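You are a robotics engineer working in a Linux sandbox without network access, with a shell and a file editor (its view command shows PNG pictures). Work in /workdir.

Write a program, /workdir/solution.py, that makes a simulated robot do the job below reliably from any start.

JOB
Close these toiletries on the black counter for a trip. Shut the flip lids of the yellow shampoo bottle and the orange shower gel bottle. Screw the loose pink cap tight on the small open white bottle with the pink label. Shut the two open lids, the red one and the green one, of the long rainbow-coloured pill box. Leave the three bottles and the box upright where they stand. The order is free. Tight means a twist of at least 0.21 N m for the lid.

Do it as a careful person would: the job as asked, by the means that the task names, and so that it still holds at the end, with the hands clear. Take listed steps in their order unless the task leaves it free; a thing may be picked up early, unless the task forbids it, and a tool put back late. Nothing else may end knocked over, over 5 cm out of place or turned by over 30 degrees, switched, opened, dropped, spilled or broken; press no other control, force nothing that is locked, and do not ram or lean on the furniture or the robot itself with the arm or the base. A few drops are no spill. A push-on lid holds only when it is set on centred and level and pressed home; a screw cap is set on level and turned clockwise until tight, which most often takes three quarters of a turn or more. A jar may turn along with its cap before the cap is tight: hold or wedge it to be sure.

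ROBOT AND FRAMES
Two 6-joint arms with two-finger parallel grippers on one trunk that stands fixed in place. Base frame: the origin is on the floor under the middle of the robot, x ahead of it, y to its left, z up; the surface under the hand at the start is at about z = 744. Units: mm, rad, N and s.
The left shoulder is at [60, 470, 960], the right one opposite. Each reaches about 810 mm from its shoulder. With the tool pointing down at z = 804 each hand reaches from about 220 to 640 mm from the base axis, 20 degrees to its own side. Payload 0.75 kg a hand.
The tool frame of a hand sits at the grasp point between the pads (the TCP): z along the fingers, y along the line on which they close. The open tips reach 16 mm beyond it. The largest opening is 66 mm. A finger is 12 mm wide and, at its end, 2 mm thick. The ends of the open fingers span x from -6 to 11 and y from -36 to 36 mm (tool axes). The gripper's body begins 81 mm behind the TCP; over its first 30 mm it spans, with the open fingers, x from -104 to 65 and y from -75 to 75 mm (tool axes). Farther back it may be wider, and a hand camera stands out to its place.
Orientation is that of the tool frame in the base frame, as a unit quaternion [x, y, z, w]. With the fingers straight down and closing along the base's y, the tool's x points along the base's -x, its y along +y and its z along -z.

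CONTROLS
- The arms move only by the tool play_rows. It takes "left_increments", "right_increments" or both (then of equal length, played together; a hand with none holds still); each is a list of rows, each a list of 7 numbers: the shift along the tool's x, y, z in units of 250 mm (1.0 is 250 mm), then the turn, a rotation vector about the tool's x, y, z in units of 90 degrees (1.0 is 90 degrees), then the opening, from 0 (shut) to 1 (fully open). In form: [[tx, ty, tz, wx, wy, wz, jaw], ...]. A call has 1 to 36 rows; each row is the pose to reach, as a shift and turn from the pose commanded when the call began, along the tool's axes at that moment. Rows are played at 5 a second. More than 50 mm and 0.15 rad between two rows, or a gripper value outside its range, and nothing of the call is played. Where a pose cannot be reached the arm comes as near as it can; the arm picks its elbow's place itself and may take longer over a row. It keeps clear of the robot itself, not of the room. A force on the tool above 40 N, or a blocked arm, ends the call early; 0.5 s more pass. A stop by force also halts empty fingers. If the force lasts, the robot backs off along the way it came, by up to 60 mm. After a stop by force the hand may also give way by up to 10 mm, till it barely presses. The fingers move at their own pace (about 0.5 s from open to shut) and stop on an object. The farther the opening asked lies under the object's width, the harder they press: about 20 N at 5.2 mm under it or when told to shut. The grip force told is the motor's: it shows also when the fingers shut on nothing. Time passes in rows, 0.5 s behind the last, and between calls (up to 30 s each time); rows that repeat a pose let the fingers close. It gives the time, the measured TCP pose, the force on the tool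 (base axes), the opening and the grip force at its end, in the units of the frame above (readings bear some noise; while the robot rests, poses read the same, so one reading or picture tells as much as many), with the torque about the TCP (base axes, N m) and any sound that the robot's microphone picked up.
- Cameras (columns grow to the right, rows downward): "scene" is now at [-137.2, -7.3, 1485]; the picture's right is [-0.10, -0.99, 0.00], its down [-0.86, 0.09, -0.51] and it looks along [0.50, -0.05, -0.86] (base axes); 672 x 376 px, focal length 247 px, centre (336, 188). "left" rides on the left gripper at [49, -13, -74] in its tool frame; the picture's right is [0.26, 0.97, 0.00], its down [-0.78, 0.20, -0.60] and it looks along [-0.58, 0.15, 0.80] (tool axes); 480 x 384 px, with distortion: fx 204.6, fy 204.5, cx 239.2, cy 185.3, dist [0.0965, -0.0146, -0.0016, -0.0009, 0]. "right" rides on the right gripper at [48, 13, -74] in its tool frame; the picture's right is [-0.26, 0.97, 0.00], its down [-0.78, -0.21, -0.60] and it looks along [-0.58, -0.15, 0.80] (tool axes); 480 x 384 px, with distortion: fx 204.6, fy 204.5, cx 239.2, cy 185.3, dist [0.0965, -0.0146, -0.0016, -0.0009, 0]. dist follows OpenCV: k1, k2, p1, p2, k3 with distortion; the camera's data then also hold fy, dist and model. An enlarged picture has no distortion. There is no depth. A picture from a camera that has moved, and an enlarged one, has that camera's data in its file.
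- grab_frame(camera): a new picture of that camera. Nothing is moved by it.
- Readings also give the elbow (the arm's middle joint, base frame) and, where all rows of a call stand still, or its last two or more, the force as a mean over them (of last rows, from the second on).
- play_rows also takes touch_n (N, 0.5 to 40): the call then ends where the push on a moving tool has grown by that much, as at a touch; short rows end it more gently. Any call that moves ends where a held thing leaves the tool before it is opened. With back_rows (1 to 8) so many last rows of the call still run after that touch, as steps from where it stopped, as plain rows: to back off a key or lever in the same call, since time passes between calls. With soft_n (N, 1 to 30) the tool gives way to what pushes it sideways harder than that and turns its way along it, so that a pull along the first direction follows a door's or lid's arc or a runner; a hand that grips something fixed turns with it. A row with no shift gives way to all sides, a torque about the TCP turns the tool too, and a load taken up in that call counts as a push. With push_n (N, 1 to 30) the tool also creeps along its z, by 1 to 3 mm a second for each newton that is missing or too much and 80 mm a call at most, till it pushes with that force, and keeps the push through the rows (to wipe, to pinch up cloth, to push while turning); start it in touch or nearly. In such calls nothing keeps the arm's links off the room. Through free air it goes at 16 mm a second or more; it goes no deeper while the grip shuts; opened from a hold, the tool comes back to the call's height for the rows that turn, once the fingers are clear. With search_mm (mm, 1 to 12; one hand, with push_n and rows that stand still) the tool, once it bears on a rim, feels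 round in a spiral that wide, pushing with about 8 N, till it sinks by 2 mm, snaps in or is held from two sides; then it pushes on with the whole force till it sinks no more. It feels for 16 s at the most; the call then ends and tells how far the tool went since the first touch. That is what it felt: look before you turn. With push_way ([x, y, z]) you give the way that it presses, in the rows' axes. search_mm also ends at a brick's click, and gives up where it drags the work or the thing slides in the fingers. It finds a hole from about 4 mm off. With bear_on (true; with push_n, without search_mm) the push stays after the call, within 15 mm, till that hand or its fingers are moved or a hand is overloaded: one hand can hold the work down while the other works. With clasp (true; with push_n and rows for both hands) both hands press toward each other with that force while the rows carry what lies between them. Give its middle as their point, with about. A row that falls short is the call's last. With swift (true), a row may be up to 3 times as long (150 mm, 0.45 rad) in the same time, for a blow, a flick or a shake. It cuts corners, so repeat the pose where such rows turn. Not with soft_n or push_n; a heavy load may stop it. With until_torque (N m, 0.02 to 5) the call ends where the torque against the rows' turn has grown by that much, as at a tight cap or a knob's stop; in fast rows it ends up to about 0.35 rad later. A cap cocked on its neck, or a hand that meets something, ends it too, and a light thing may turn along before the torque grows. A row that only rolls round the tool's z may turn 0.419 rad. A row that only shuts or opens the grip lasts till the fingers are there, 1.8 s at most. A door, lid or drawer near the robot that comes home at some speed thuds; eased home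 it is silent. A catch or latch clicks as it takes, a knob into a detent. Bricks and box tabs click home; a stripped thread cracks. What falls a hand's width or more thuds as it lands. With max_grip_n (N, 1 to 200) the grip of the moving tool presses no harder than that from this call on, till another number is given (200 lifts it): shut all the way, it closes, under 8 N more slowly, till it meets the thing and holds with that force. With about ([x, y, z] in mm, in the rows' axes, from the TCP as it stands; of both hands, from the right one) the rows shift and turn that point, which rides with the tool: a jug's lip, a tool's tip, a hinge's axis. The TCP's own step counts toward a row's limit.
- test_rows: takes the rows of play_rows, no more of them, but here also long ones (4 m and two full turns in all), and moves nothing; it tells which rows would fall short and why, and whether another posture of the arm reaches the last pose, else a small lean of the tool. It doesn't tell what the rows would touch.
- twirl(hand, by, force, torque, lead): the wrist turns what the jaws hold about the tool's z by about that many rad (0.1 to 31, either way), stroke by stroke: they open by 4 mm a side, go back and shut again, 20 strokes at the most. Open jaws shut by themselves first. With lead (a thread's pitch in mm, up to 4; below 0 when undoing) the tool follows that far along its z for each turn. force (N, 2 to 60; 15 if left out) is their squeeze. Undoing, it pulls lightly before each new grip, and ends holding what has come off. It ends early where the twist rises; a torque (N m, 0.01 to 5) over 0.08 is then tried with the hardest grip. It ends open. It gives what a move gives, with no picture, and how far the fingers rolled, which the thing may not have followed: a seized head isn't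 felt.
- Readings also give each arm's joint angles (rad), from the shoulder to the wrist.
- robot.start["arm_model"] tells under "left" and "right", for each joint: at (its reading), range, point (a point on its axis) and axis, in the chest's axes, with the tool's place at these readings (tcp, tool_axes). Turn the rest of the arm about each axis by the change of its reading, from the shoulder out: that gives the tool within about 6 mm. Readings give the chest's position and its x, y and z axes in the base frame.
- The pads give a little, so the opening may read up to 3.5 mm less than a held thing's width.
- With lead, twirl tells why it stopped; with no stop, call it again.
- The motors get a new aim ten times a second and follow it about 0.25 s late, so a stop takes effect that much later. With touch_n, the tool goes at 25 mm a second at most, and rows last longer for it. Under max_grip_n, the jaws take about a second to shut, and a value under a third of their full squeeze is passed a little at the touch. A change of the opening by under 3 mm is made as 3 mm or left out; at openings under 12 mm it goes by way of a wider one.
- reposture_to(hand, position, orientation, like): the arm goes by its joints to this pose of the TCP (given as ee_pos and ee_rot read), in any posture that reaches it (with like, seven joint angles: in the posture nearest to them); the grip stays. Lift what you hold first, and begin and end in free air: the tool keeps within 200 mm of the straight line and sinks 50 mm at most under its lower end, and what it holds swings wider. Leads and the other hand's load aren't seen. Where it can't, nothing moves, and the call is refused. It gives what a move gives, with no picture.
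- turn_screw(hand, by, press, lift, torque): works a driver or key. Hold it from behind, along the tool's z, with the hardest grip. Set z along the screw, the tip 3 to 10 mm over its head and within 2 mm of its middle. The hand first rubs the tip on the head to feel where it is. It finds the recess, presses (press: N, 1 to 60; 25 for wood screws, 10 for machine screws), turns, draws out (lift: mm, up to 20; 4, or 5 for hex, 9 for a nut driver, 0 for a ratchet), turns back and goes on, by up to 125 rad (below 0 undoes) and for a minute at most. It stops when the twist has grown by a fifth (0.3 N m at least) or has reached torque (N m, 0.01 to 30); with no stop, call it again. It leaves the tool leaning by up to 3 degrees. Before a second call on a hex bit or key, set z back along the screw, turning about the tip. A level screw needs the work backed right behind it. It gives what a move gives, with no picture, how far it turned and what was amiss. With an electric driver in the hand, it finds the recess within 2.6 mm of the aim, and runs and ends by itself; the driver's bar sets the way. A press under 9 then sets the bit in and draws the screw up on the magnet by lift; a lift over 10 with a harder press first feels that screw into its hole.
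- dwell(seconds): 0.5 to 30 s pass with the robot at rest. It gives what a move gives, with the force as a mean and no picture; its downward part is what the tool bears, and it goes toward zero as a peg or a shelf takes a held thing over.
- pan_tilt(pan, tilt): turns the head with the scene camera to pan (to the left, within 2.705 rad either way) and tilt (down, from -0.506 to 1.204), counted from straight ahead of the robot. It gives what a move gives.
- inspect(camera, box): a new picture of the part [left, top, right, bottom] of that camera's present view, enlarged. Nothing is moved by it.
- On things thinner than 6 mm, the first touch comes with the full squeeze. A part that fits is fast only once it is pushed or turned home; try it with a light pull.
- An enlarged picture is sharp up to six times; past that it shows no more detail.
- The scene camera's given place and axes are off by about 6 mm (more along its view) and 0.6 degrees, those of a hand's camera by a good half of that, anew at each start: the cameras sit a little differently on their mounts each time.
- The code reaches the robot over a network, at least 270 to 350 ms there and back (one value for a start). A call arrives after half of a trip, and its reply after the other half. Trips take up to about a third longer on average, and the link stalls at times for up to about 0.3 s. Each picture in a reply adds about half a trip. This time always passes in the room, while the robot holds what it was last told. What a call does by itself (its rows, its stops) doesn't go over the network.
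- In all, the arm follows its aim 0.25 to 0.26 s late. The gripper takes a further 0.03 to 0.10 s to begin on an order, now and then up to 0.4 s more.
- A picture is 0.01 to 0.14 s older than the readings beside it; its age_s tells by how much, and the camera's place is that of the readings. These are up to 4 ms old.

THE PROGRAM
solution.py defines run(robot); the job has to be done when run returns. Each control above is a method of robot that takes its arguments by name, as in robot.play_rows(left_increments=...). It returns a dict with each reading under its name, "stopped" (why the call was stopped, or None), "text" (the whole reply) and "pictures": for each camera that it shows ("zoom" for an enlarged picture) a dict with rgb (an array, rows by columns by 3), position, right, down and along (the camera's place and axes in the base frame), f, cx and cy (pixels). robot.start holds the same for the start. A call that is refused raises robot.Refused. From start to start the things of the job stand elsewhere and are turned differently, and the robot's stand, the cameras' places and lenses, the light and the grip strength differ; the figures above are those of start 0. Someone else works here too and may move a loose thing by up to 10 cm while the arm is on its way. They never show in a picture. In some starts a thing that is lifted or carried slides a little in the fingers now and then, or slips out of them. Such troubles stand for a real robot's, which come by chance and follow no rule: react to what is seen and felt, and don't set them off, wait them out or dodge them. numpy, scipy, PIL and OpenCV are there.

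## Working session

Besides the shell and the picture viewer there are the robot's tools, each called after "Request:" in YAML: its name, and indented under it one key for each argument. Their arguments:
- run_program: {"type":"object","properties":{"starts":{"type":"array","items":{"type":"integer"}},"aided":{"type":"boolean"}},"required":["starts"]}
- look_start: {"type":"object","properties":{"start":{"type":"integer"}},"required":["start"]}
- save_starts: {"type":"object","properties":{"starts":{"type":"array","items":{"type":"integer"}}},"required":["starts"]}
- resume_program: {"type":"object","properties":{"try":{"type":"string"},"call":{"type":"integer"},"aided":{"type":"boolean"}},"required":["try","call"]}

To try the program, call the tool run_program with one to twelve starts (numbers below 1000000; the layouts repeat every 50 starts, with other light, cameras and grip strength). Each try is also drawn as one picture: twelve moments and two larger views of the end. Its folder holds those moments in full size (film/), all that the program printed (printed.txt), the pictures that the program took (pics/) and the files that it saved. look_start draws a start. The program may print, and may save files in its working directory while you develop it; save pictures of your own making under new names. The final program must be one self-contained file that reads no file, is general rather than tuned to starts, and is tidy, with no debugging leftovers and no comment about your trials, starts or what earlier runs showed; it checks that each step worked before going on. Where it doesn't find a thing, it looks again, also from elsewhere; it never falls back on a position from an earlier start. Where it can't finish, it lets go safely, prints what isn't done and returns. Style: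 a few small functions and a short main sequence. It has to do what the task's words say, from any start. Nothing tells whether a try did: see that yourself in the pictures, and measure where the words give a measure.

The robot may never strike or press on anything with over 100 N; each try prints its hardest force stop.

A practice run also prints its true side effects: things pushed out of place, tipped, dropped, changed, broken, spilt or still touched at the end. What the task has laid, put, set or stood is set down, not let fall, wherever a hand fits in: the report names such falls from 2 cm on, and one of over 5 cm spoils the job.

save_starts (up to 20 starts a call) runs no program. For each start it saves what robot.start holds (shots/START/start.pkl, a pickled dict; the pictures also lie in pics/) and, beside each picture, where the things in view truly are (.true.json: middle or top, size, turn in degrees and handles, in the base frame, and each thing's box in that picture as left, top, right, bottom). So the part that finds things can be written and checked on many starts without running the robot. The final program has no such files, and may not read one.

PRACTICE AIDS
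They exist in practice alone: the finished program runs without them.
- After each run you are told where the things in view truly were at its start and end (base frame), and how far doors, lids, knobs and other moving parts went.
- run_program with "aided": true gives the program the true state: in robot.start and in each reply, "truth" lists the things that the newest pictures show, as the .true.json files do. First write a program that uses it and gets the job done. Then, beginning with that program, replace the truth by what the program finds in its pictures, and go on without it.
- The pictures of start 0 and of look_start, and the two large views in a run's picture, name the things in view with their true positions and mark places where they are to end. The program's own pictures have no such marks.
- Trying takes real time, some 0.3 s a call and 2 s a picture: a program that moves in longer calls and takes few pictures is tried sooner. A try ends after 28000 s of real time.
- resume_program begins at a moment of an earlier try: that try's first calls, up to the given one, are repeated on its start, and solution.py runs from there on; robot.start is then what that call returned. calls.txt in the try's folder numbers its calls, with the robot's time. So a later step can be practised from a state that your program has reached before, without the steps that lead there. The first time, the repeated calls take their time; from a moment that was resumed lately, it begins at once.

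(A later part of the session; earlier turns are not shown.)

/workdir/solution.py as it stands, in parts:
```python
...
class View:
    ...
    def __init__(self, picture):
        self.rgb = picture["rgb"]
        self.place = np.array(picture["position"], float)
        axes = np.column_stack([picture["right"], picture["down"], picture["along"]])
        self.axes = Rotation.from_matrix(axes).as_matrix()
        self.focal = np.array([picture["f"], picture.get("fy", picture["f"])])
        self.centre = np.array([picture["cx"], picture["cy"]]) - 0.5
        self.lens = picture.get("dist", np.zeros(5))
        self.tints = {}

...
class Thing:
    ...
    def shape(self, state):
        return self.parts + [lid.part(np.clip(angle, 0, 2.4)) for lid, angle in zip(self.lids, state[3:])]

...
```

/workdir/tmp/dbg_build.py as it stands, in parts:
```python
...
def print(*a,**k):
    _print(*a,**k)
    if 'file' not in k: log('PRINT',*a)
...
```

Request:
run_program:
  starts: [241,208,231,230,242,247,224,222,235,229]

```text
start 241: the program ran to its end; ended at 833 s after 534 calls; force stops 0; side effects: none; picture: runs/038_start241/film.png
truly, at the start (base frame, mm): junior shampoo bottle flip lid middle [410.0, 340.0, 958.0], turned to 50.0 degrees (shut 0.0, open 150.0); shower gel bottle flip lid middle [390.0, -120.0, 938.0], turned to 50.0 degrees (shut 0.0, open 150.0); polish remover bottle middle [342.0, 203.0, 810.0], turned -28.0 degrees; flip middle [329.0, -12.0, 789.0], turned to 80.0 degrees (shut 0.0, open 125.0); flip middle [280.0, -72.0, 789.0], turned to 80.0 degrees (shut 0.0, open 125.0); junior shampoo bottle middle [400.0, 340.0, 841.0], turned -90.0 degrees; shower gel bottle middle [380.0, -120.0, 832.0], turned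 -90.0 degrees; flip middle [282.0, -40.0, 768.0], turned to -0.0 degrees (shut 0.0, open 125.0); flip middle [249.0, -81.0, 768.0], turned to -0.0 degrees (shut 0.0, open 125.0); flip middle [298.0, -20.0, 768.0], turned to -0.0 degrees (shut 0.0, open 125.0); flip middle [233.0, -101.0, 768.0], turned to -0.0 degrees (shut 0.0, open 125.0); flip middle [216.0, -121.0, 768.0], turned to -0.0 degrees (shut 0.0, open 125.0); pill box middle [266.0, -61.0, 755.0], turned -129.0 degrees; spare pump head middle [522.0, 499.0, 895.0], slid to -0.0 (shut 0.0, open 11.0); blue refill cap middle [640.0, 400.0, 910.0], turned -98.0 degrees; lid middle [290.0, 140.0, 753.0], turned -90.0 degrees
truly, at the end (base frame, mm): junior shampoo bottle flip lid middle [400.0, 340.0, 944.0], turned to -0.0 degrees (shut 0.0, open 150.0); shower gel bottle flip lid middle [380.0, -120.0, 924.0], turned to -0.0 degrees (shut 0.0, open 150.0); polish remover bottle middle [343.0, 205.0, 810.0], turned -30.0 degrees; flip middle [315.0, 2.0, 768.0], turned to -0.0 degrees (shut 0.0, open 125.0); flip middle [266.0, -59.0, 768.0], turned to -0.0 degrees (shut 0.0, open 125.0); lid middle [343.0, 205.0, 872.0], turned 43.0 degrees; junior shampoo bottle middle [400.0, 340.0, 841.0], turned -90.0 degrees; spare pump head middle [522.0, 499.0, 895.0], slid to -0.0 (shut 0.0, open 11.0); shower gel bottle middle [380.0, -120.0, 832.0], turned -90.0 degrees; spare pump middle [530.0, 500.0, 813.0], turned -82.0 degrees; flip middle [217.0, -120.0, 768.0], turned to -0.0 degrees (shut 0.0, open 125.0); flip middle [234.0, -100.0, 768.0], turned to -0.0 degrees (shut 0.0, open 125.0); flip middle [250.0, -79.0, 768.0], turned to -0.0 degrees (shut 0.0, open 125.0); blue refill cap middle [640.0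, 400.0, 910.0], turned -98.0 degrees; clear spare bottle middle [530.0, 500.0, 805.0], turned -82.0 degrees
truly, parts that move: junior shampoo bottle flip lid turns from 0 (shut) to 150 (open) degrees: 50 at the start, -0 to 50 on the way, -0 at the end; shower gel bottle flip lid turns from 0 (shut) to 150 (open) degrees: 50 at the start, -0 to 50 on the way, -0 at the end; flip turns from 0 (shut) to 125 (open) degrees: 80 at the start, 80 to 80 on the way, 80 at the end; flip turns from 0 (shut) to 125 (open) degrees: 80 at the start, 7.1 to 80 on the way, 7.1 at the end; flip turns from 0 (shut) to 125 (open) degrees: -0 at the start, -0 to -0 on the way, -0 at the end; flip turns from 0 (shut) to 125 (open) degrees: -0 at the start, -0 to -0 on the way, -0 at the end; flip turns from 0 (shut) to 125 (open) degrees: -0 at the start, -0 to -0 on the way, -0 at the end; flip turns from 0 (shut) to 125 (open) degrees: -0 at the start, -0 to -0 on the way, -0 at the end
Starting the step over: the white bottle has moved.
Everything is shut.

start 208: the program ran to its end; ended at 686 s after 465 calls; force stops 0; side effects: none; picture: runs/038_start208/film.png
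truly, at the start (base frame, mm): junior shampoo bottle flip lid middle [410.0, 290.0, 958.0], turned to 50.0 degrees (shut 0.0, open 150.0); shower gel bottle flip lid middle [390.0, -170.0, 938.0], turned to 50.0 degrees (shut 0.0, open 150.0); polish remover bottle middle [262.0, 23.0, 810.0], turned -42.0 degrees; flip middle [257.0, -226.0, 789.0], turned to 80.0 degrees (shut 0.0, open 125.0); flip middle [279.0, -151.0, 789.0], turned to 80.0 degrees (shut 0.0, open 125.0); shower gel bottle middle [380.0, -170.0, 832.0], turned -90.0 degrees; flip middle [290.0, -181.0, 768.0], turned to -0.0 degrees (shut 0.0, open 125.0); flip middle [282.0, -206.0, 768.0], turned to -0.0 degrees (shut 0.0, open 125.0); flip middle [304.0, -131.0, 768.0], turned to -0.0 degrees (shut 0.0, open 125.0); flip middle [311.0, -106.0, 768.0], turned to -0.0 degrees (shut 0.0, open 125.0); lid middle [290.0, 90.0, 753.0], turned -90.0 degrees; flip middle [319.0, -81.0, 768.0], turned to -0.0 degrees (shut 0.0, open 125.0); pill box middle [296.0, -156.0, 755.0], turned 74.0 degrees; junior shampoo bottle middle [400.0, 290.0, 841.0], turned -90.0 degrees; sponge middle [530.0, -140.0, 760.0]; tumbler middle [540.0, 60.0, 790.0], turned -90.0 degrees
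truly, at the end (base frame, mm): junior shampoo bottle flip lid middle [400.0, 290.0, 944.0], turned to -0.0 degrees (shut 0.0, open 150.0); shower gel bottle flip lid middle [380.0, -170.0, 924.0], turned to -0.0 degrees (shut 0.0, open 150.0); polish remover bottle middle [260.0, 25.0, 810.0], turned -51.0 degrees; flip middle [277.0, -229.0, 768.0], turned to -0.0 degrees (shut 0.0, open 125.0); flip middle [299.0, -154.0, 768.0], turned to -0.0 degrees (shut 0.0, open 125.0); junior shampoo bottle middle [400.0, 290.0, 841.0], turned -90.0 degrees; spare pump head middle [522.0, 449.0, 895.0], slid to -0.0 (shut 0.0, open 11.0); shower gel bottle middle [380.0, -170.0, 832.0], turned -90.0 degrees; flip middle [284.0, -204.0, 768.0], turned to -0.0 degrees (shut 0.0, open 125.0); spare pump middle [530.0, 450.0, 813.0], turned -82.0 degrees; flip middle [292.0, -179.0, 768.0], turned to -0.0 degrees (shut 0.0, open 125.0); pill box middle [298.0, -154.0, 755.0], turned 74.0 degrees; lid middle [260.0, 25.0, 872.0], turned 141.0 degrees; flip middle [306.0, -129.0, 768.0], turned to -0.0 degrees (shut 0.0, open 125.0); clear spare bottle middle [530.0, 450.0, 805.0], turned -82.0 degrees; flip middle [313.0, -105.0, 768.0], turned to -0.0 degrees (shut 0.0, open 125.0)
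truly, parts that move: junior shampoo bottle flip lid turns from 0 (shut) to 150 (open) degrees: 50 at the start, -0 to 50 on the way, -0 at the end; shower gel bottle flip lid turns from 0 (shut) to 150 (open) degrees: 50 at the start, -0 to 50 on the way, -0 at the end; flip turns from 0 (shut) to 125 (open) degrees: 80 at the start, 80 to 80 on the way, 80 at the end; flip turns from 0 (shut) to 125 (open) degrees: 80 at the start, -0 to 80 on the way, -0 at the end; flip turns from 0 (shut) to 125 (open) degrees: -0 at the start, -0 to -0 on the way, -0 at the end; flip turns from 0 (shut) to 125 (open) degrees: -0 at the start, -0 to -0 on the way, -0 at the end; flip turns from 0 (shut) to 125 (open) degrees: -0 at the start, -0 to -0 on the way, -0 at the end; flip turns from 0 (shut) to 125 (open) degrees: -0 at the start, -0 to -0 on the way, -0 at the end
Everything is shut.

start 231: the program ran to its end; ended at 766 s after 499 calls; force stops 0; side effects: none; picture: runs/038_start231/film.png
truly, at the start (base frame, mm): junior shampoo bottle flip lid middle [510.0, 290.0, 958.0], turned to 50.0 degrees (shut 0.0, open 150.0); shower gel bottle flip lid middle [490.0, -170.0, 938.0], turned to 50.0 degrees (shut 0.0, open 150.0); polish remover bottle middle [446.0, 106.0, 810.0], turned -10.0 degrees; flip middle [540.0, -19.0, 789.0], turned to 80.0 degrees (shut 0.0, open 125.0); flip middle [462.0, -20.0, 789.0], turned to 80.0 degrees (shut 0.0, open 125.0); shower gel bottle middle [480.0, -170.0, 832.0], turned -90.0 degrees; flip middle [384.0, -2.0, 768.0], turned to -0.0 degrees (shut 0.0, open 125.0); flip middle [410.0, -2.0, 768.0], turned to -0.0 degrees (shut 0.0, open 125.0); flip middle [436.0, -2.0, 768.0], turned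 to -0.0 degrees (shut 0.0, open 125.0); lid middle [390.0, 90.0, 753.0], turned -90.0 degrees; flip middle [488.0, -1.0, 768.0], turned to -0.0 degrees (shut 0.0, open 125.0); pill box middle [462.0, -2.0, 755.0], turned -179.0 degrees; flip middle [514.0, 0.0, 768.0], turned to -0.0 degrees (shut 0.0, open 125.0)
truly, at the end (base frame, mm): junior shampoo bottle flip lid middle [500.0, 290.0, 944.0], turned to -0.0 degrees (shut 0.0, open 150.0); shower gel bottle flip lid middle [480.0, -170.0, 924.0], turned to -0.0 degrees (shut 0.0, open 150.0); polish remover bottle middle [447.0, 104.0, 810.0], turned -11.0 degrees; flip middle [544.0, 7.0, 768.0], turned to -0.0 degrees (shut 0.0, open 125.0); flip middle [466.0, 3.0, 768.0], turned to -0.0 degrees (shut 0.0, open 125.0); junior shampoo bottle middle [500.0, 290.0, 841.0], turned -90.0 degrees; lid middle [447.0, 104.0, 872.0], turned 70.0 degrees; shower gel bottle middle [480.0, -170.0, 832.0], turned -90.0 degrees; spare pump head middle [622.0, 449.0, 895.0], slid to -0.0 (shut 0.0, open 11.0)
truly, parts that move: junior shampoo bottle flip lid turns from 0 (shut) to 150 (open) degrees: 50 at the start, -0 to 50 on the way, -0 at the end; shower gel bottle flip lid turns from 0 (shut) to 150 (open) degrees: 50 at the start, -0 to 50 on the way, -0 at the end; flip turns from 0 (shut) to 125 (open) degrees: 80 at the start, 80 to 80 on the way, 80 at the end; flip turns from 0 (shut) to 125 (open) degrees: 80 at the start, 80 to 80 on the way, 80 at the end; flip turns from 0 (shut) to 125 (open) degrees: -0 at the start, -0 to -0 on the way, -0 at the end; flip turns from 0 (shut) to 125 (open) degrees: -0 at the start, -0 to -0 on the way, -0 at the end; flip turns from 0 (shut) to 125 (open) degrees: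 -0 at the start, -0 to -0 on the way, -0 at the end; flip turns from 0 (shut) to 125 (open) degrees: -0 at the start, -0 to -0 on the way, -0 at the end
Everything is shut.

start 230: the program ran to its end; ended at 641 s after 419 calls; force stops 0; side effects: none; picture: runs/038_start230/film.png
truly, at the start (base frame, mm): junior shampoo bottle flip lid middle [410.0, 290.0, 958.0], turned to 50.0 degrees (shut 0.0, open 150.0); shower gel bottle flip lid middle [390.0, -170.0, 938.0], turned to 50.0 degrees (shut 0.0, open 150.0); polish remover bottle middle [356.0, 182.0, 810.0], turned -150.0 degrees; flip middle [266.0, -123.0, 789.0], turned to 80.0 degrees (shut 0.0, open 125.0); flip middle [240.0, -50.0, 789.0], turned to 80.0 degrees (shut 0.0, open 125.0); shower gel bottle middle [380.0, -170.0, 832.0], turned -90.0 degrees; junior shampoo bottle middle [400.0, 290.0, 841.0], turned -90.0 degrees; flip middle [275.0, -93.0, 768.0], turned to -0.0 degrees (shut 0.0, open 125.0); flip middle [267.0, -68.0, 768.0], turned to -0.0 degrees (shut 0.0, open 125.0); flip middle [249.0, -19.0, 768.0], turned to -0.0 degrees (shut 0.0, open 125.0); flip middle [240.0, 5.0, 768.0], turned to -0.0 degrees (shut 0.0, open 125.0); pill box middle [257.0, -44.0, 755.0], turned 110.0 degrees; lid middle [290.0, 90.0, 753.0], turned -90.0 degrees; flip middle [232.0, 30.0, 768.0], turned to -0.0 degrees (shut 0.0, open 125.0); tumbler middle [540.0, 60.0, 790.0], turned -90.0 degrees; funnel middle [550.0, 220.0, 783.0], turned 70.0 degrees
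truly, at the end (base frame, mm): junior shampoo bottle flip lid middle [400.0, 290.0, 944.0], turned to -0.0 degrees (shut 0.0, open 150.0); shower gel bottle flip lid middle [380.0, -170.0, 924.0], turned to -0.0 degrees (shut 0.0, open 150.0); polish remover bottle middle [357.0, 181.0, 810.0], turned -149.0 degrees; flip middle [289.0, -113.0, 768.0], turned to -0.0 degrees (shut 0.0, open 125.0); flip middle [262.0, -40.0, 768.0], turned to -0.0 degrees (shut 0.0, open 125.0); lid middle [357.0, 181.0, 872.0], turned 4.0 degrees; junior shampoo bottle middle [400.0, 290.0, 841.0], turned -90.0 degrees; spare pump head middle [522.0, 449.0, 895.0], slid to -0.0 (shut 0.0, open 11.0); shower gel bottle middle [380.0, -170.0, 832.0], turned -90.0 degrees; spare pump middle [530.0, 450.0, 813.0], turned -82.0 degrees; clear spare bottle middle [530.0, 450.0, 805.0], turned -82.0 degrees; flip middle [280.0, -89.0, 768.0], turned to -0.0 degrees (shut 0.0, open 125.0); blue refill cap middle [640.0, 350.0, 910.0], turned -98.0 degrees; flip middle [271.0, -64.0, 768.0], turned to -0.0 degrees (shut 0.0, open 125.0)
truly, parts that move: junior shampoo bottle flip lid turns from 0 (shut) to 150 (open) degrees: 50 at the start, -0 to 50 on the way, -0 at the end; shower gel bottle flip lid turns from 0 (shut) to 150 (open) degrees: 50 at the start, -0 to 50 on the way, -0 at the end; flip turns from 0 (shut) to 125 (open) degrees: 80 at the start, 80 to 80 on the way, 80 at the end; flip turns from 0 (shut) to 125 (open) degrees: 80 at the start, -0 to 80 on the way, -0 at the end; flip turns from 0 (shut) to 125 (open) degrees: -0 at the start, -0 to -0 on the way, -0 at the end; flip turns from 0 (shut) to 125 (open) degrees: -0 at the start, -0 to -0 on the way, -0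 at the end; flip turns from 0 (shut) to 125 (open) degrees: -0 at the start, -0 to -0 on the way, -0 at the end; flip turns from 0 (shut) to 125 (open) degrees: -0 at the start, -0 to -0 on the way, -0 at the end
Everything is shut.

start 242: the program ran to its end; ended at 723 s after 506 calls; force stops 0; side effects: none; picture: runs/038_start242/film.png
truly, at the start (base frame, mm): junior shampoo bottle flip lid middle [460.0, 290.0, 958.0], turned to 50.0 degrees (shut 0.0, open 150.0); shower gel bottle flip lid middle [440.0, -170.0, 938.0], turned to 50.0 degrees (shut 0.0, open 150.0); polish remover bottle middle [391.0, 84.0, 810.0], turned 180.0 degrees; flip middle [465.0, -103.0, 789.0], turned to 80.0 degrees (shut 0.0, open 125.0); flip middle [388.0, -97.0, 789.0], turned to 80.0 degrees (shut 0.0, open 125.0); shower gel bottle middle [430.0, -170.0, 832.0], turned -90.0 degrees; flip middle [311.0, -72.0, 768.0], turned to -0.0 degrees (shut 0.0, open 125.0); flip middle [337.0, -74.0, 768.0], turned to -0.0 degrees (shut 0.0, open 125.0); flip middle [363.0, -76.0, 768.0], turned to -0.0 degrees (shut 0.0, open 125.0); flip middle [415.0, -80.0, 768.0], turned to -0.0 degrees (shut 0.0, open 125.0); pill box middle [389.0, -79.0, 755.0], turned 175.0 degrees; flip middle [441.0, -82.0, 768.0], turned to -0.0 degrees (shut 0.0, open 125.0); lid middle [340.0, 90.0, 753.0], turned -90.0 degrees; spare pump head middle [572.0, 449.0, 895.0], slid to -0.0 (shut 0.0, open 11.0); spare pump middle [580.0, 450.0, 813.0], turned -82.0 degrees; sponge middle [580.0, -140.0, 760.0]
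truly, at the end (base frame, mm): junior shampoo bottle flip lid middle [450.0, 290.0, 944.0], turned to -0.0 degrees (shut 0.0, open 150.0); shower gel bottle flip lid middle [430.0, -170.0, 924.0], turned to -0.0 degrees (shut 0.0, open 150.0); polish remover bottle middle [391.0, 82.0, 810.0], turned 175.0 degrees; flip middle [469.0, -84.0, 768.0], turned to -0.0 degrees (shut 0.0, open 125.0); flip middle [391.0, -76.0, 768.0], turned to -0.0 degrees (shut 0.0, open 125.0); junior shampoo bottle middle [450.0, 290.0, 841.0], turned -90.0 degrees; shower gel bottle middle [430.0, -170.0, 832.0], turned -90.0 degrees; spare pump head middle [572.0, 449.0, 895.0], slid to -0.0 (shut 0.0, open 11.0); lid middle [391.0, 82.0, 872.0], turned 150.0 degrees; spare pump middle [580.0, 450.0, 813.0], turned -82.0 degrees; flip middle [313.0, -69.0, 768.0], turned to -0.0 degrees (shut 0.0, open 125.0); flip middle [339.0, -71.0, 768.0], turned to -0.0 degrees (shut 0.0, open 125.0); flip middle [365.0, -74.0, 768.0], turned to 0.0 degrees (shut 0.0, open 125.0)
truly, parts that move: junior shampoo bottle flip lid turns from 0 (shut) to 150 (open) degrees: 50 at the start, -0 to 50 on the way, -0 at the end; shower gel bottle flip lid turns from 0 (shut) to 150 (open) degrees: 50 at the start, -0 to 50 on the way, -0 at the end; flip turns from 0 (shut) to 125 (open) degrees: 80 at the start, 80 to 80 on the way, 80 at the end; flip turns from 0 (shut) to 125 (open) degrees: 80 at the start, -0 to 80 on the way, -0 at the end; flip turns from 0 (shut) to 125 (open) degrees: -0 at the start, -0 to -0 on the way, -0 at the end; flip turns from 0 (shut) to 125 (open) degrees: -0 at the start, -0 to -0 on the way, -0 at the end; flip turns from 0 (shut) to 125 (open) degrees: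 -0 at the start, -0 to -0 on the way, -0 at the end; flip turns from 0 (shut) to 125 (open) degrees: -0 at the start, -0 to -0 on the way, -0 at the end
Everything is shut.

start 247: the program ran to its end; ended at 625 s after 415 calls; force stops 0; side effects: none; picture: runs/038_start247/film.png
truly, at the start (base frame, mm): junior shampoo bottle flip lid middle [410.0, 290.0, 958.0], turned to 50.0 degrees (shut 0.0, open 150.0); shower gel bottle flip lid middle [390.0, -170.0, 938.0], turned to 50.0 degrees (shut 0.0, open 150.0); polish remover bottle middle [388.0, 121.0, 810.0], turned 73.0 degrees; flip middle [324.0, 45.0, 789.0], turned to 80.0 degrees (shut 0.0, open 125.0); flip middle [313.0, -33.0, 789.0], turned to 80.0 degrees (shut 0.0, open 125.0); shower gel bottle middle [380.0, -170.0, 832.0], turned -90.0 degrees; flip middle [287.0, -81.0, 768.0], turned to -0.0 degrees (shut 0.0, open 125.0); flip middle [283.0, -107.0, 768.0], turned to -0.0 degrees (shut 0.0, open 125.0); flip middle [290.0, -56.0, 768.0], turned to -0.0 degrees (shut 0.0, open 125.0); flip middle [298.0, -4.0, 768.0], turned to -0.0 degrees (shut 0.0, open 125.0); junior shampoo bottle middle [400.0, 290.0, 841.0], turned -90.0 degrees; flip middle [301.0, 22.0, 768.0], turned to -0.0 degrees (shut 0.0, open 125.0); pill box middle [295.0, -30.0, 755.0], turned -98.0 degrees; lid middle [290.0, 90.0, 753.0], turned -90.0 degrees; spare pump head middle [522.0, 449.0, 895.0], slid to -0.0 (shut 0.0, open 11.0); sponge middle [530.0, -140.0, 760.0]
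truly, at the end (base frame, mm): junior shampoo bottle flip lid middle [400.0, 290.0, 944.0], turned to -0.0 degrees (shut 0.0, open 150.0); shower gel bottle flip lid middle [380.0, -170.0, 924.0], turned to -0.0 degrees (shut 0.0, open 150.0); polish remover bottle middle [388.0, 117.0, 810.0], turned 72.0 degrees; flip middle [307.0, 46.0, 768.0], turned to -0.0 degrees (shut 0.0, open 125.0); flip middle [297.0, -31.0, 768.0], turned to -0.0 degrees (shut 0.0, open 125.0); junior shampoo bottle middle [400.0, 290.0, 841.0], turned -90.0 degrees; spare pump head middle [522.0, 449.0, 895.0], slid to -0.0 (shut 0.0, open 11.0); shower gel bottle middle [380.0, -170.0, 832.0], turned -90.0 degrees; lid middle [388.0, 117.0, 872.0], turned 175.0 degrees; spare pump middle [530.0, 450.0, 813.0], turned -82.0 degrees; flip middle [286.0, -108.0, 768.0], turned to -0.0 degrees (shut 0.0, open 125.0); clear spare bottle middle [530.0, 450.0, 805.0], turned -82.0 degrees; flip middle [289.0, -83.0, 768.0], turned to -0.0 degrees (shut 0.0, open 125.0); blue refill cap middle [640.0, 350.0, 910.0], turned -98.0 degrees
truly, parts that move: junior shampoo bottle flip lid turns from 0 (shut) to 150 (open) degrees: 50 at the start, -0 to 50 on the way, -0 at the end; shower gel bottle flip lid turns from 0 (shut) to 150 (open) degrees: 50 at the start, -0 to 50 on the way, -0 at the end; flip turns from 0 (shut) to 125 (open) degrees: 80 at the start, 80 to 80 on the way, 80 at the end; flip turns from 0 (shut) to 125 (open) degrees: 80 at the start, -0 to 80 on the way, -0 at the end; flip turns from 0 (shut) to 125 (open) degrees: -0 at the start, -0 to -0 on the way, -0 at the end; flip turns from 0 (shut) to 125 (open) degrees: -0 at the start, -0 to -0 on the way, -0 at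 the end; flip turns from 0 (shut) to 125 (open) degrees: -0 at the start, -0 to -0 on the way, -0 at the end; flip turns from 0 (shut) to 125 (open) degrees: -0 at the start, -0 to -0 on the way, -0 at the end
Everything is shut.

start 224: the program ran to its end; ended at 732 s after 505 calls; force stops 0; side effects: none; picture: runs/038_start224/film.png
truly, at the start (base frame, mm): junior shampoo bottle flip lid middle [460.0, 240.0, 958.0], turned to 50.0 degrees (shut 0.0, open 150.0); shower gel bottle flip lid middle [440.0, -220.0, 938.0], turned to 50.0 degrees (shut 0.0, open 150.0); polish remover bottle middle [474.0, -110.0, 810.0], turned 41.0 degrees; flip middle [258.0, -64.0, 789.0], turned to 80.0 degrees (shut 0.0, open 125.0); flip middle [335.0, -80.0, 789.0], turned to 80.0 degrees (shut 0.0, open 125.0); shower gel bottle middle [430.0, -220.0, 832.0], turned -90.0 degrees; flip middle [305.0, -93.0, 768.0], turned to -0.0 degrees (shut 0.0, open 125.0); flip middle [356.0, -103.0, 768.0], turned to -0.0 degrees (shut 0.0, open 125.0); flip middle [280.0, -87.0, 768.0], turned to -0.0 degrees (shut 0.0, open 125.0); flip middle [382.0, -109.0, 768.0], turned to -0.0 degrees (shut 0.0, open 125.0); flip middle [407.0, -114.0, 768.0], turned to -0.0 degrees (shut 0.0, open 125.0); lid middle [340.0, 40.0, 753.0], turned -90.0 degrees; pill box middle [331.0, -97.0, 755.0], turned -12.0 degrees; junior shampoo bottle middle [450.0, 240.0, 841.0], turned -90.0 degrees; sponge middle [580.0, -190.0, 760.0]; tumbler middle [590.0, 10.0, 790.0], turned -90.0 degrees
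truly, at the end (base frame, mm): junior shampoo bottle flip lid middle [449.0, 240.0, 944.0], turned to -0.0 degrees (shut 0.0, open 150.0); shower gel bottle flip lid middle [429.0, -220.0, 924.0], turned to -0.0 degrees (shut 0.0, open 150.0); polish remover bottle middle [471.0, -108.0, 810.0], turned 38.0 degrees; flip middle [255.0, -81.0, 768.0], turned to -0.0 degrees (shut 0.0, open 125.0); flip middle [332.0, -95.0, 768.0], turned to -0.0 degrees (shut 0.0, open 125.0); junior shampoo bottle middle [450.0, 240.0, 841.0], turned -90.0 degrees; shower gel bottle middle [430.0, -220.0, 832.0], turned -90.0 degrees; spare pump head middle [572.0, 399.0, 895.0], slid to -0.0 (shut 0.0, open 11.0); lid middle [471.0, -108.0, 872.0], turned 71.0 degrees; spare pump middle [580.0, 400.0, 813.0], turned -82.0 degrees; flip middle [280.0, -86.0, 768.0], turned to -0.0 degrees (shut 0.0, open 125.0); flip middle [306.0, -91.0, 768.0], turned to -0.0 degrees (shut 0.0, open 125.0); flip middle [357.0, -100.0, 768.0], turned to -0.0 degrees (shut 0.0, open 125.0); flip middle [383.0, -105.0, 768.0], turned to -0.0 degrees (shut 0.0, open 125.0); pill box middle [332.0, -95.0, 755.0], turned -11.0 degrees; flip middle [408.0, -110.0, 768.0], turned to -0.0 degrees (shut 0.0, open 125.0)
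truly, parts that move: junior shampoo bottle flip lid turns from 0 (shut) to 150 (open) degrees: 50 at the start, -0 to 50 on the way, -0 at the end; shower gel bottle flip lid turns from 0 (shut) to 150 (open) degrees: 50 at the start, -0 to 50 on the way, -0 at the end; flip turns from 0 (shut) to 125 (open) degrees: 80 at the start, 80 to 80 on the way, 80 at the end; flip turns from 0 (shut) to 125 (open) degrees: 80 at the start, -0 to 80 on the way, -0 at the end; flip turns from 0 (shut) to 125 (open) degrees: -0 at the start, -0 to -0 on the way, -0 at the end; flip turns from 0 (shut) to 125 (open) degrees: -0 at the start, -0 to -0 on the way, -0 at the end; flip turns from 0 (shut) to 125 (open) degrees: -0 at the start, -0 to -0 on the way, -0 at the end; flip turns from 0 (shut) to 125 (open) degrees: -0 at the start, -0 to -0 on the way, -0 at the end
Everything is shut.

start 222: the program ran to its end; ended at 836 s after 603 calls; force stops 0; side effects: none; picture: runs/038_start222/film.png
truly, at the start (base frame, mm): junior shampoo bottle flip lid middle [410.0, 290.0, 958.0], turned to 50.0 degrees (shut 0.0, open 150.0); shower gel bottle flip lid middle [390.0, -170.0, 938.0], turned to 50.0 degrees (shut 0.0, open 150.0); polish remover bottle middle [382.0, 152.0, 810.0], turned 157.0 degrees; flip middle [384.0, -89.0, 789.0], turned to 80.0 degrees (shut 0.0, open 125.0); flip middle [306.0, -93.0, 789.0], turned to 80.0 degrees (shut 0.0, open 125.0); shower gel bottle middle [380.0, -170.0, 832.0], turned -90.0 degrees; flip middle [253.0, -77.0, 768.0], turned to -0.0 degrees (shut 0.0, open 125.0); flip middle [279.0, -75.0, 768.0], turned to -0.0 degrees (shut 0.0, open 125.0); flip middle [227.0, -78.0, 768.0],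 turned to -0.0 degrees (shut 0.0, open 125.0); flip middle [331.0, -73.0, 768.0], turned to -0.0 degrees (shut 0.0, open 125.0); flip middle [357.0, -72.0, 768.0], turned to -0.0 degrees (shut 0.0, open 125.0); pill box middle [305.0, -75.0, 755.0], turned -177.0 degrees; lid middle [290.0, 90.0, 753.0], turned -90.0 degrees; spare pump head middle [522.0, 449.0, 895.0], slid to -0.0 (shut 0.0, open 11.0); sponge middle [530.0, -140.0, 760.0]; soap pump head middle [504.0, 939.0, 755.0], slid to -0.0 (shut 0.0, open 11.0)
truly, at the end (base frame, mm): junior shampoo bottle flip lid middle [400.0, 290.0, 944.0], turned to -0.0 degrees (shut 0.0, open 150.0); shower gel bottle flip lid middle [380.0, -170.0, 924.0], turned to -0.0 degrees (shut 0.0, open 150.0); polish remover bottle middle [384.0, 153.0, 810.0], turned 165.0 degrees; flip middle [388.0, -71.0, 768.0], turned to -0.0 degrees (shut 0.0, open 125.0); flip middle [310.0, -74.0, 768.0], turned to -0.0 degrees (shut 0.0, open 125.0); junior shampoo bottle middle [400.0, 290.0, 841.0], turned -90.0 degrees; lid middle [384.0, 153.0, 872.0], turned 156.0 degrees; spare pump head middle [522.0, 449.0, 895.0], slid to -0.0 (shut 0.0, open 11.0); shower gel bottle middle [380.0, -170.0, 832.0], turned -90.0 degrees; spare pump middle [530.0, 450.0, 813.0], turned -82.0 degrees; clear spare bottle middle [530.0, 450.0, 805.0], turned -82.0 degrees; flip middle [232.0, -76.0, 768.0], turned to -0.0 degrees (shut 0.0, open 125.0); flip middle [258.0, -75.0, 768.0], turned to -0.0 degrees (shut 0.0, open 125.0); blue refill cap middle [640.0, 350.0, 910.0], turned -98.0 degrees; flip middle [284.0, -75.0, 768.0], turned to -0.0 degrees (shut 0.0, open 125.0)
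truly, parts that move: junior shampoo bottle flip lid turns from 0 (shut) to 150 (open) degrees: 50 at the start, -0 to 50 on the way, -0 at the end; shower gel bottle flip lid turns from 0 (shut) to 150 (open) degrees: 50 at the start, -0 to 50 on the way, -0 at the end; flip turns from 0 (shut) to 125 (open) degrees: 80 at the start, 80 to 80 on the way, 80 at the end; flip turns from 0 (shut) to 125 (open) degrees: 80 at the start, -0 to 80 on the way, -0 at the end; flip turns from 0 (shut) to 125 (open) degrees: -0 at the start, -0 to -0 on the way, -0 at the end; flip turns from 0 (shut) to 125 (open) degrees: -0 at the start, -0 to -0 on the way, -0 at the end; flip turns from 0 (shut) to 125 (open) degrees: -0 at the start, -0 to -0 on the way, -0 at the end; flip turns from 0 (shut) to 125 (open) degrees: -0 at the start, -0 to -0 on the way, -0 at the end
Starting the step over: the white bottle has slid in the fingers.
Starting the step over: the white bottle has slid in the fingers.
Starting the step over: the white bottle has slid in the fingers.
Everything is shut.

start 235: the program ran to its end; ended at 757 s after 482 calls; force stops 0; side effects: none; picture: runs/038_start235/film.png
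truly, at the start (base frame, mm): junior shampoo bottle flip lid middle [510.0, 290.0, 958.0], turned to 50.0 degrees (shut 0.0, open 150.0); shower gel bottle flip lid middle [490.0, -170.0, 938.0], turned to 50.0 degrees (shut 0.0, open 150.0); polish remover bottle middle [415.0, 160.0, 810.0], turned 96.0 degrees; flip middle [355.0, -100.0, 789.0], turned to 80.0 degrees (shut 0.0, open 125.0); flip middle [379.0, -26.0, 789.0], turned to 80.0 degrees (shut 0.0, open 125.0); flip middle [381.0, -81.0, 768.0], turned to -0.0 degrees (shut 0.0, open 125.0); flip middle [389.0, -56.0, 768.0], turned to -0.0 degrees (shut 0.0, open 125.0); shower gel bottle middle [480.0, -170.0, 832.0], turned -90.0 degrees; flip middle [405.0, -7.0, 768.0], turned to -0.0 degrees (shut 0.0, open 125.0); pill box middle [396.0, -31.0, 755.0], turned 72.0 degrees; flip middle [413.0, 18.0, 768.0], turned to -0.0 degrees (shut 0.0, open 125.0); flip middle [420.0, 43.0, 768.0], turned to -0.0 degrees (shut 0.0, open 125.0); lid middle [390.0, 90.0, 753.0], turned -90.0 degrees
truly, at the end (base frame, mm): junior shampoo bottle flip lid middle [500.0, 290.0, 944.0], turned to -0.0 degrees (shut 0.0, open 150.0); shower gel bottle flip lid middle [480.0, -170.0, 924.0], turned to -0.0 degrees (shut 0.0, open 150.0); polish remover bottle middle [416.0, 159.0, 810.0], turned 91.0 degrees; flip middle [377.0, -103.0, 768.0], turned to -0.0 degrees (shut 0.0, open 125.0); flip middle [400.0, -28.0, 768.0], turned to -0.0 degrees (shut 0.0, open 125.0); lid middle [416.0, 159.0, 872.0], turned -36.0 degrees; junior shampoo bottle middle [500.0, 290.0, 841.0], turned -90.0 degrees; shower gel bottle middle [480.0, -170.0, 832.0], turned -90.0 degrees; spare pump head middle [622.0, 449.0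, 895.0], slid to -0.0 (shut 0.0, open 11.0)
truly, parts that move: junior shampoo bottle flip lid turns from 0 (shut) to 150 (open) degrees: 50 at the start, -0 to 50 on the way, -0 at the end; shower gel bottle flip lid turns from 0 (shut) to 150 (open) degrees: 50 at the start, -0 to 50 on the way, -0 at the end; flip turns from 0 (shut) to 125 (open) degrees: 80 at the start, 80 to 80 on the way, 80 at the end; flip turns from 0 (shut) to 125 (open) degrees: 80 at the start, -0 to 80 on the way, -0 at the end; flip turns from 0 (shut) to 125 (open) degrees: -0 at the start, -0 to -0 on the way, -0 at the end; flip turns from 0 (shut) to 125 (open) degrees: -0 at the start, -0 to -0 on the way, -0 at the end; flip turns from 0 (shut) to 125 (open) degrees: -0 at the start, -0 to -0 on the way, -0 at the end; flip turns from 0 (shut) to 125 (open) degrees: -0 at the start, -0 to -0 on the way, -0 at the end
Everything is shut.

start 229: the program ran to its end; ended at 846 s after 547 calls; force stops 0; side effects: none; picture: runs/038_start229/film.png
truly, at the start (base frame, mm): junior shampoo bottle flip lid middle [510.0, 290.0, 958.0], turned to 50.0 degrees (shut 0.0, open 150.0); shower gel bottle flip lid middle [490.0, -170.0, 938.0], turned to 50.0 degrees (shut 0.0, open 150.0); polish remover bottle middle [553.0, 76.0, 810.0], turned -15.0 degrees; flip middle [519.0, -108.0, 789.0], turned to 80.0 degrees (shut 0.0, open 125.0); flip middle [451.0, -71.0, 789.0], turned to 80.0 degrees (shut 0.0, open 125.0); shower gel bottle middle [480.0, -170.0, 832.0], turned -90.0 degrees; flip middle [391.0, -18.0, 768.0], turned to -0.0 degrees (shut 0.0, open 125.0); flip middle [414.0, -30.0, 768.0], turned to -0.0 degrees (shut 0.0, open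 125.0); flip middle [436.0, -42.0, 768.0], turned to -0.0 degrees (shut 0.0, open 125.0); flip middle [482.0, -66.0, 768.0], turned to -0.0 degrees (shut 0.0, open 125.0); pill box middle [459.0, -55.0, 755.0], turned 152.0 degrees; flip middle [505.0, -79.0, 768.0], turned to -0.0 degrees (shut 0.0, open 125.0); lid middle [390.0, 90.0, 753.0], turned -90.0 degrees
truly, at the end (base frame, mm): junior shampoo bottle flip lid middle [499.0, 290.0, 944.0], turned to -0.0 degrees (shut 0.0, open 150.0); shower gel bottle flip lid middle [480.0, -170.0, 924.0], turned to -0.0 degrees (shut 0.0, open 150.0); polish remover bottle middle [554.0, 75.0, 810.0], turned -14.0 degrees; flip middle [531.0, -94.0, 768.0], turned to -0.0 degrees (shut 0.0, open 125.0); flip middle [462.0, -57.0, 768.0], turned to -0.0 degrees (shut 0.0, open 125.0); junior shampoo bottle middle [500.0, 290.0, 841.0], turned -90.0 degrees; shower gel bottle middle [480.0, -170.0, 832.0], turned -90.0 degrees; spare pump head middle [622.0, 449.0, 895.0], slid to -0.0 (shut 0.0, open 11.0)
truly, parts that move: junior shampoo bottle flip lid turns from 0 (shut) to 150 (open) degrees: 50 at the start, -0 to 50 on the way, -0 at the end; shower gel bottle flip lid turns from 0 (shut) to 150 (open) degrees: 50 at the start, -0 to 50 on the way, -0 at the end; flip turns from 0 (shut) to 125 (open) degrees: 80 at the start, 80 to 80 on the way, 80 at the end; flip turns from 0 (shut) to 125 (open) degrees: 80 at the start, -0 to 80 on the way, -0 at the end; flip turns from 0 (shut) to 125 (open) degrees: -0 at the start, -0 to -0 on the way, -0 at the end; flip turns from 0 (shut) to 125 (open) degrees: -0 at the start, -0 to -0 on the way, -0 at the end; flip turns from 0 (shut) to 125 (open) degrees: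 -0 at the start, -0 to -0 on the way, -0 at the end; flip turns from 0 (shut) to 125 (open) degrees: -0 at the start, -0 to -0 on the way, -0 at the end
Everything is shut.
```

```bash
cd /workdir && md5sum solution.py runs/038_start229/solution.py && python3 - <<'E'
import glob,json,cv2,numpy as np
tiles=[]
for k in (241,208,231,230,242,247,224,222,235,229):
    best=None
    for j in sorted(glob.glob(f'runs/038_start{k}/pics/*_zoom.json'))[::-1]:
        d=json.load(open(j)); 
        if d['position'][2]>1300 and d['f']<900: best=j; break
    im=cv2.imread(best.replace('.json','.png')); h,w=im.shape[:2]
    im=cv2.resize(im[:, int(.12*w):int(.88*w)],(520,383),interpolation=cv2.INTER_AREA)
    last=sorted(glob.glob(f'runs/038_start{k}/pics/*.png'))[-1]
    print(k,best.split('/')[-1],'last',last.split('/')[-1])
    cv2.putText(im,str(k),(6,24),0,0.8,(0,255,255),2); tiles.append(im)
tiles+=[np.zeros_like(tiles[0])]*2
cv2.imwrite('tmp/end038.png',np.vstack([np.hstack(tiles[i:i+4]) for i in (0,4,8)]))
E
```

```text
3a24d9f22992f195423639bc2aef73d6  solution.py
3a24d9f22992f195423639bc2aef73d6  runs/038_start229/solution.py
241 581_zoom.json last 583_zoom.png
208 509_zoom.json last 511_zoom.png
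231 542_zoom.json last 547_zoom.png
230 462_zoom.json last 464_zoom.png
242 549_zoom.json last 554_zoom.png
247 458_zoom.json last 460_zoom.png
224 551_zoom.json last 553_zoom.png
222 652_zoom.json last 654_zoom.png
235 526_zoom.json last 529_zoom.png
229 592_zoom.json last 597_zoom.png
```

View /workdir/tmp/end038.png

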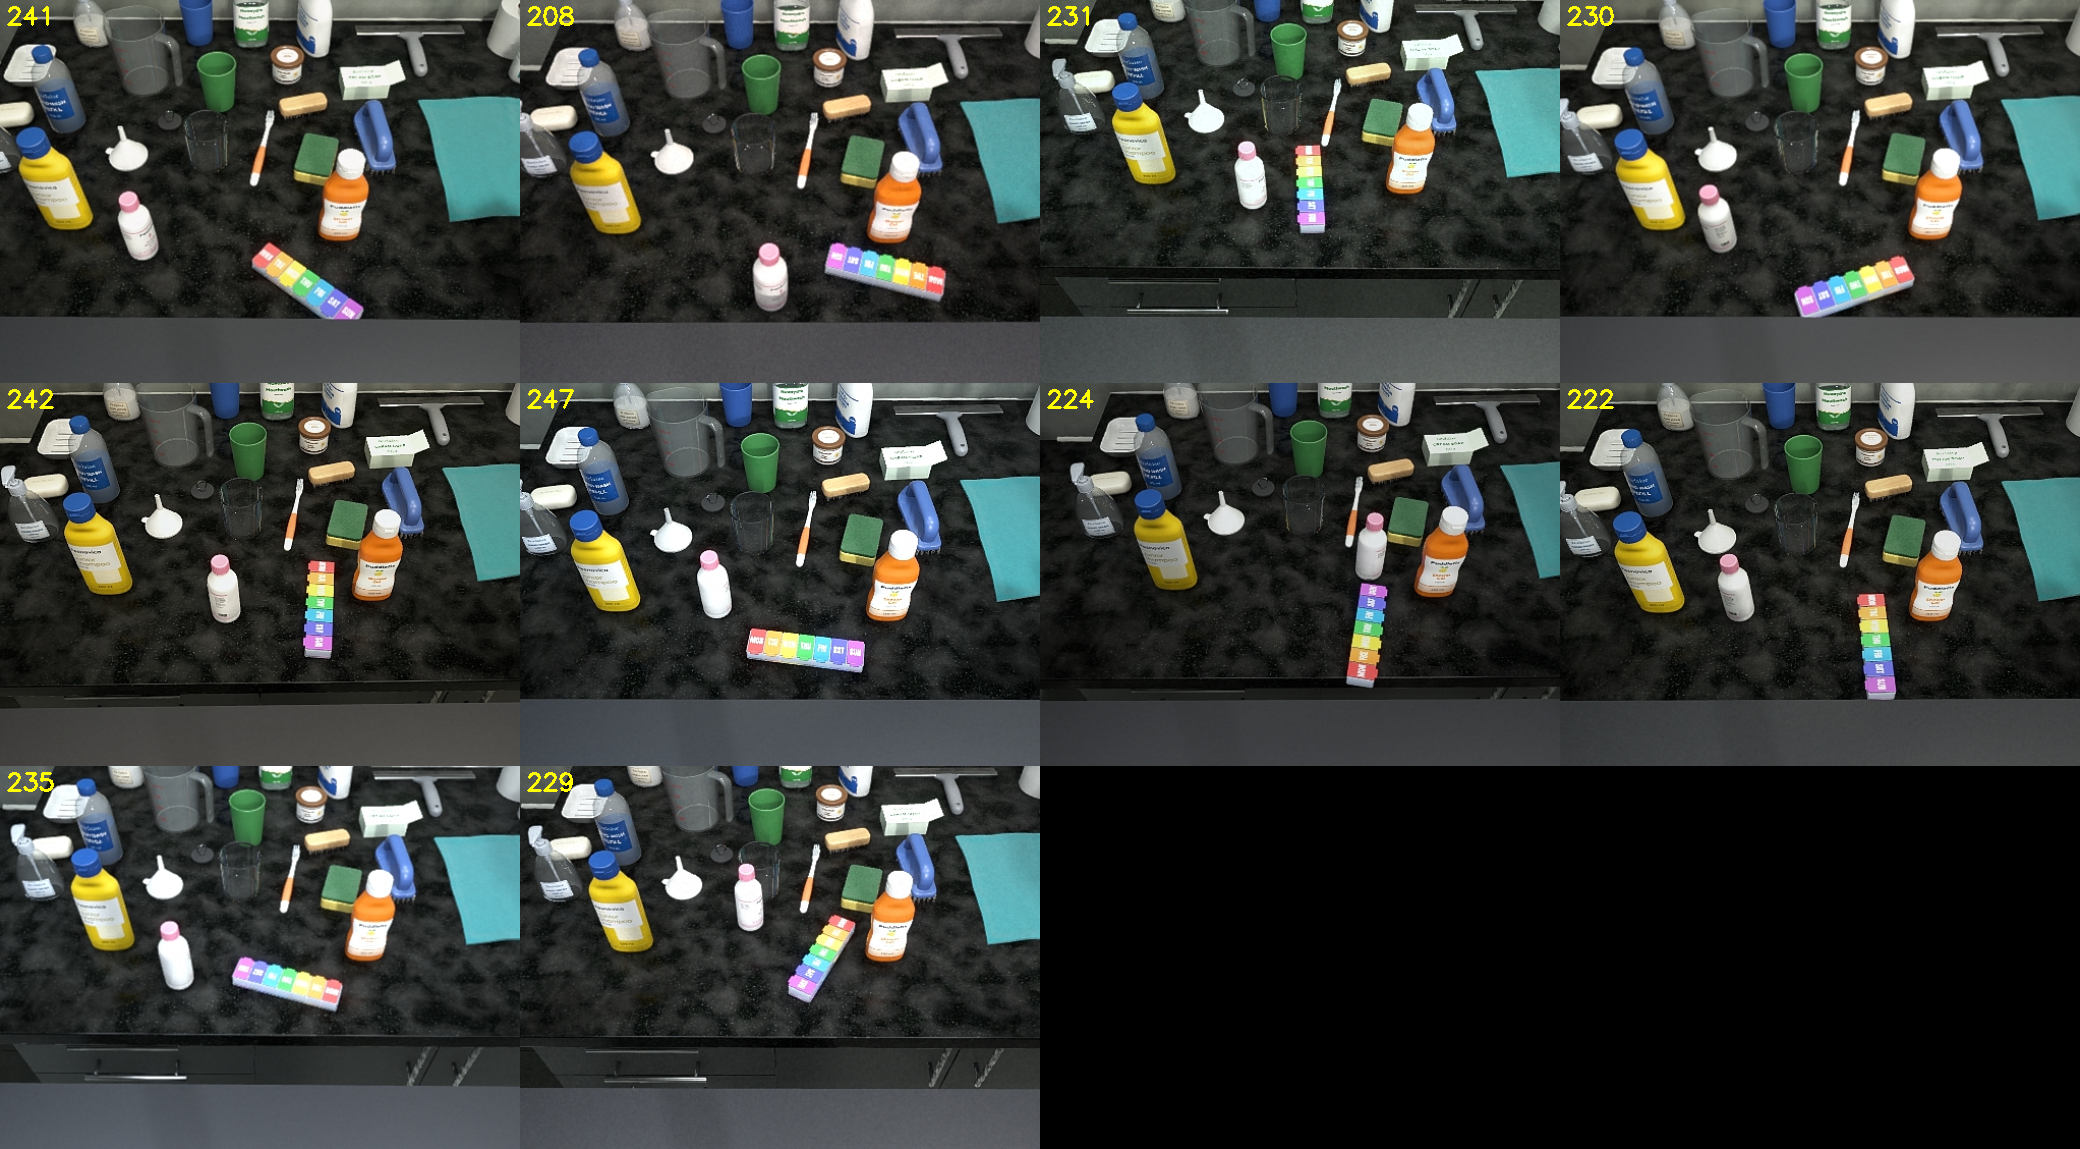

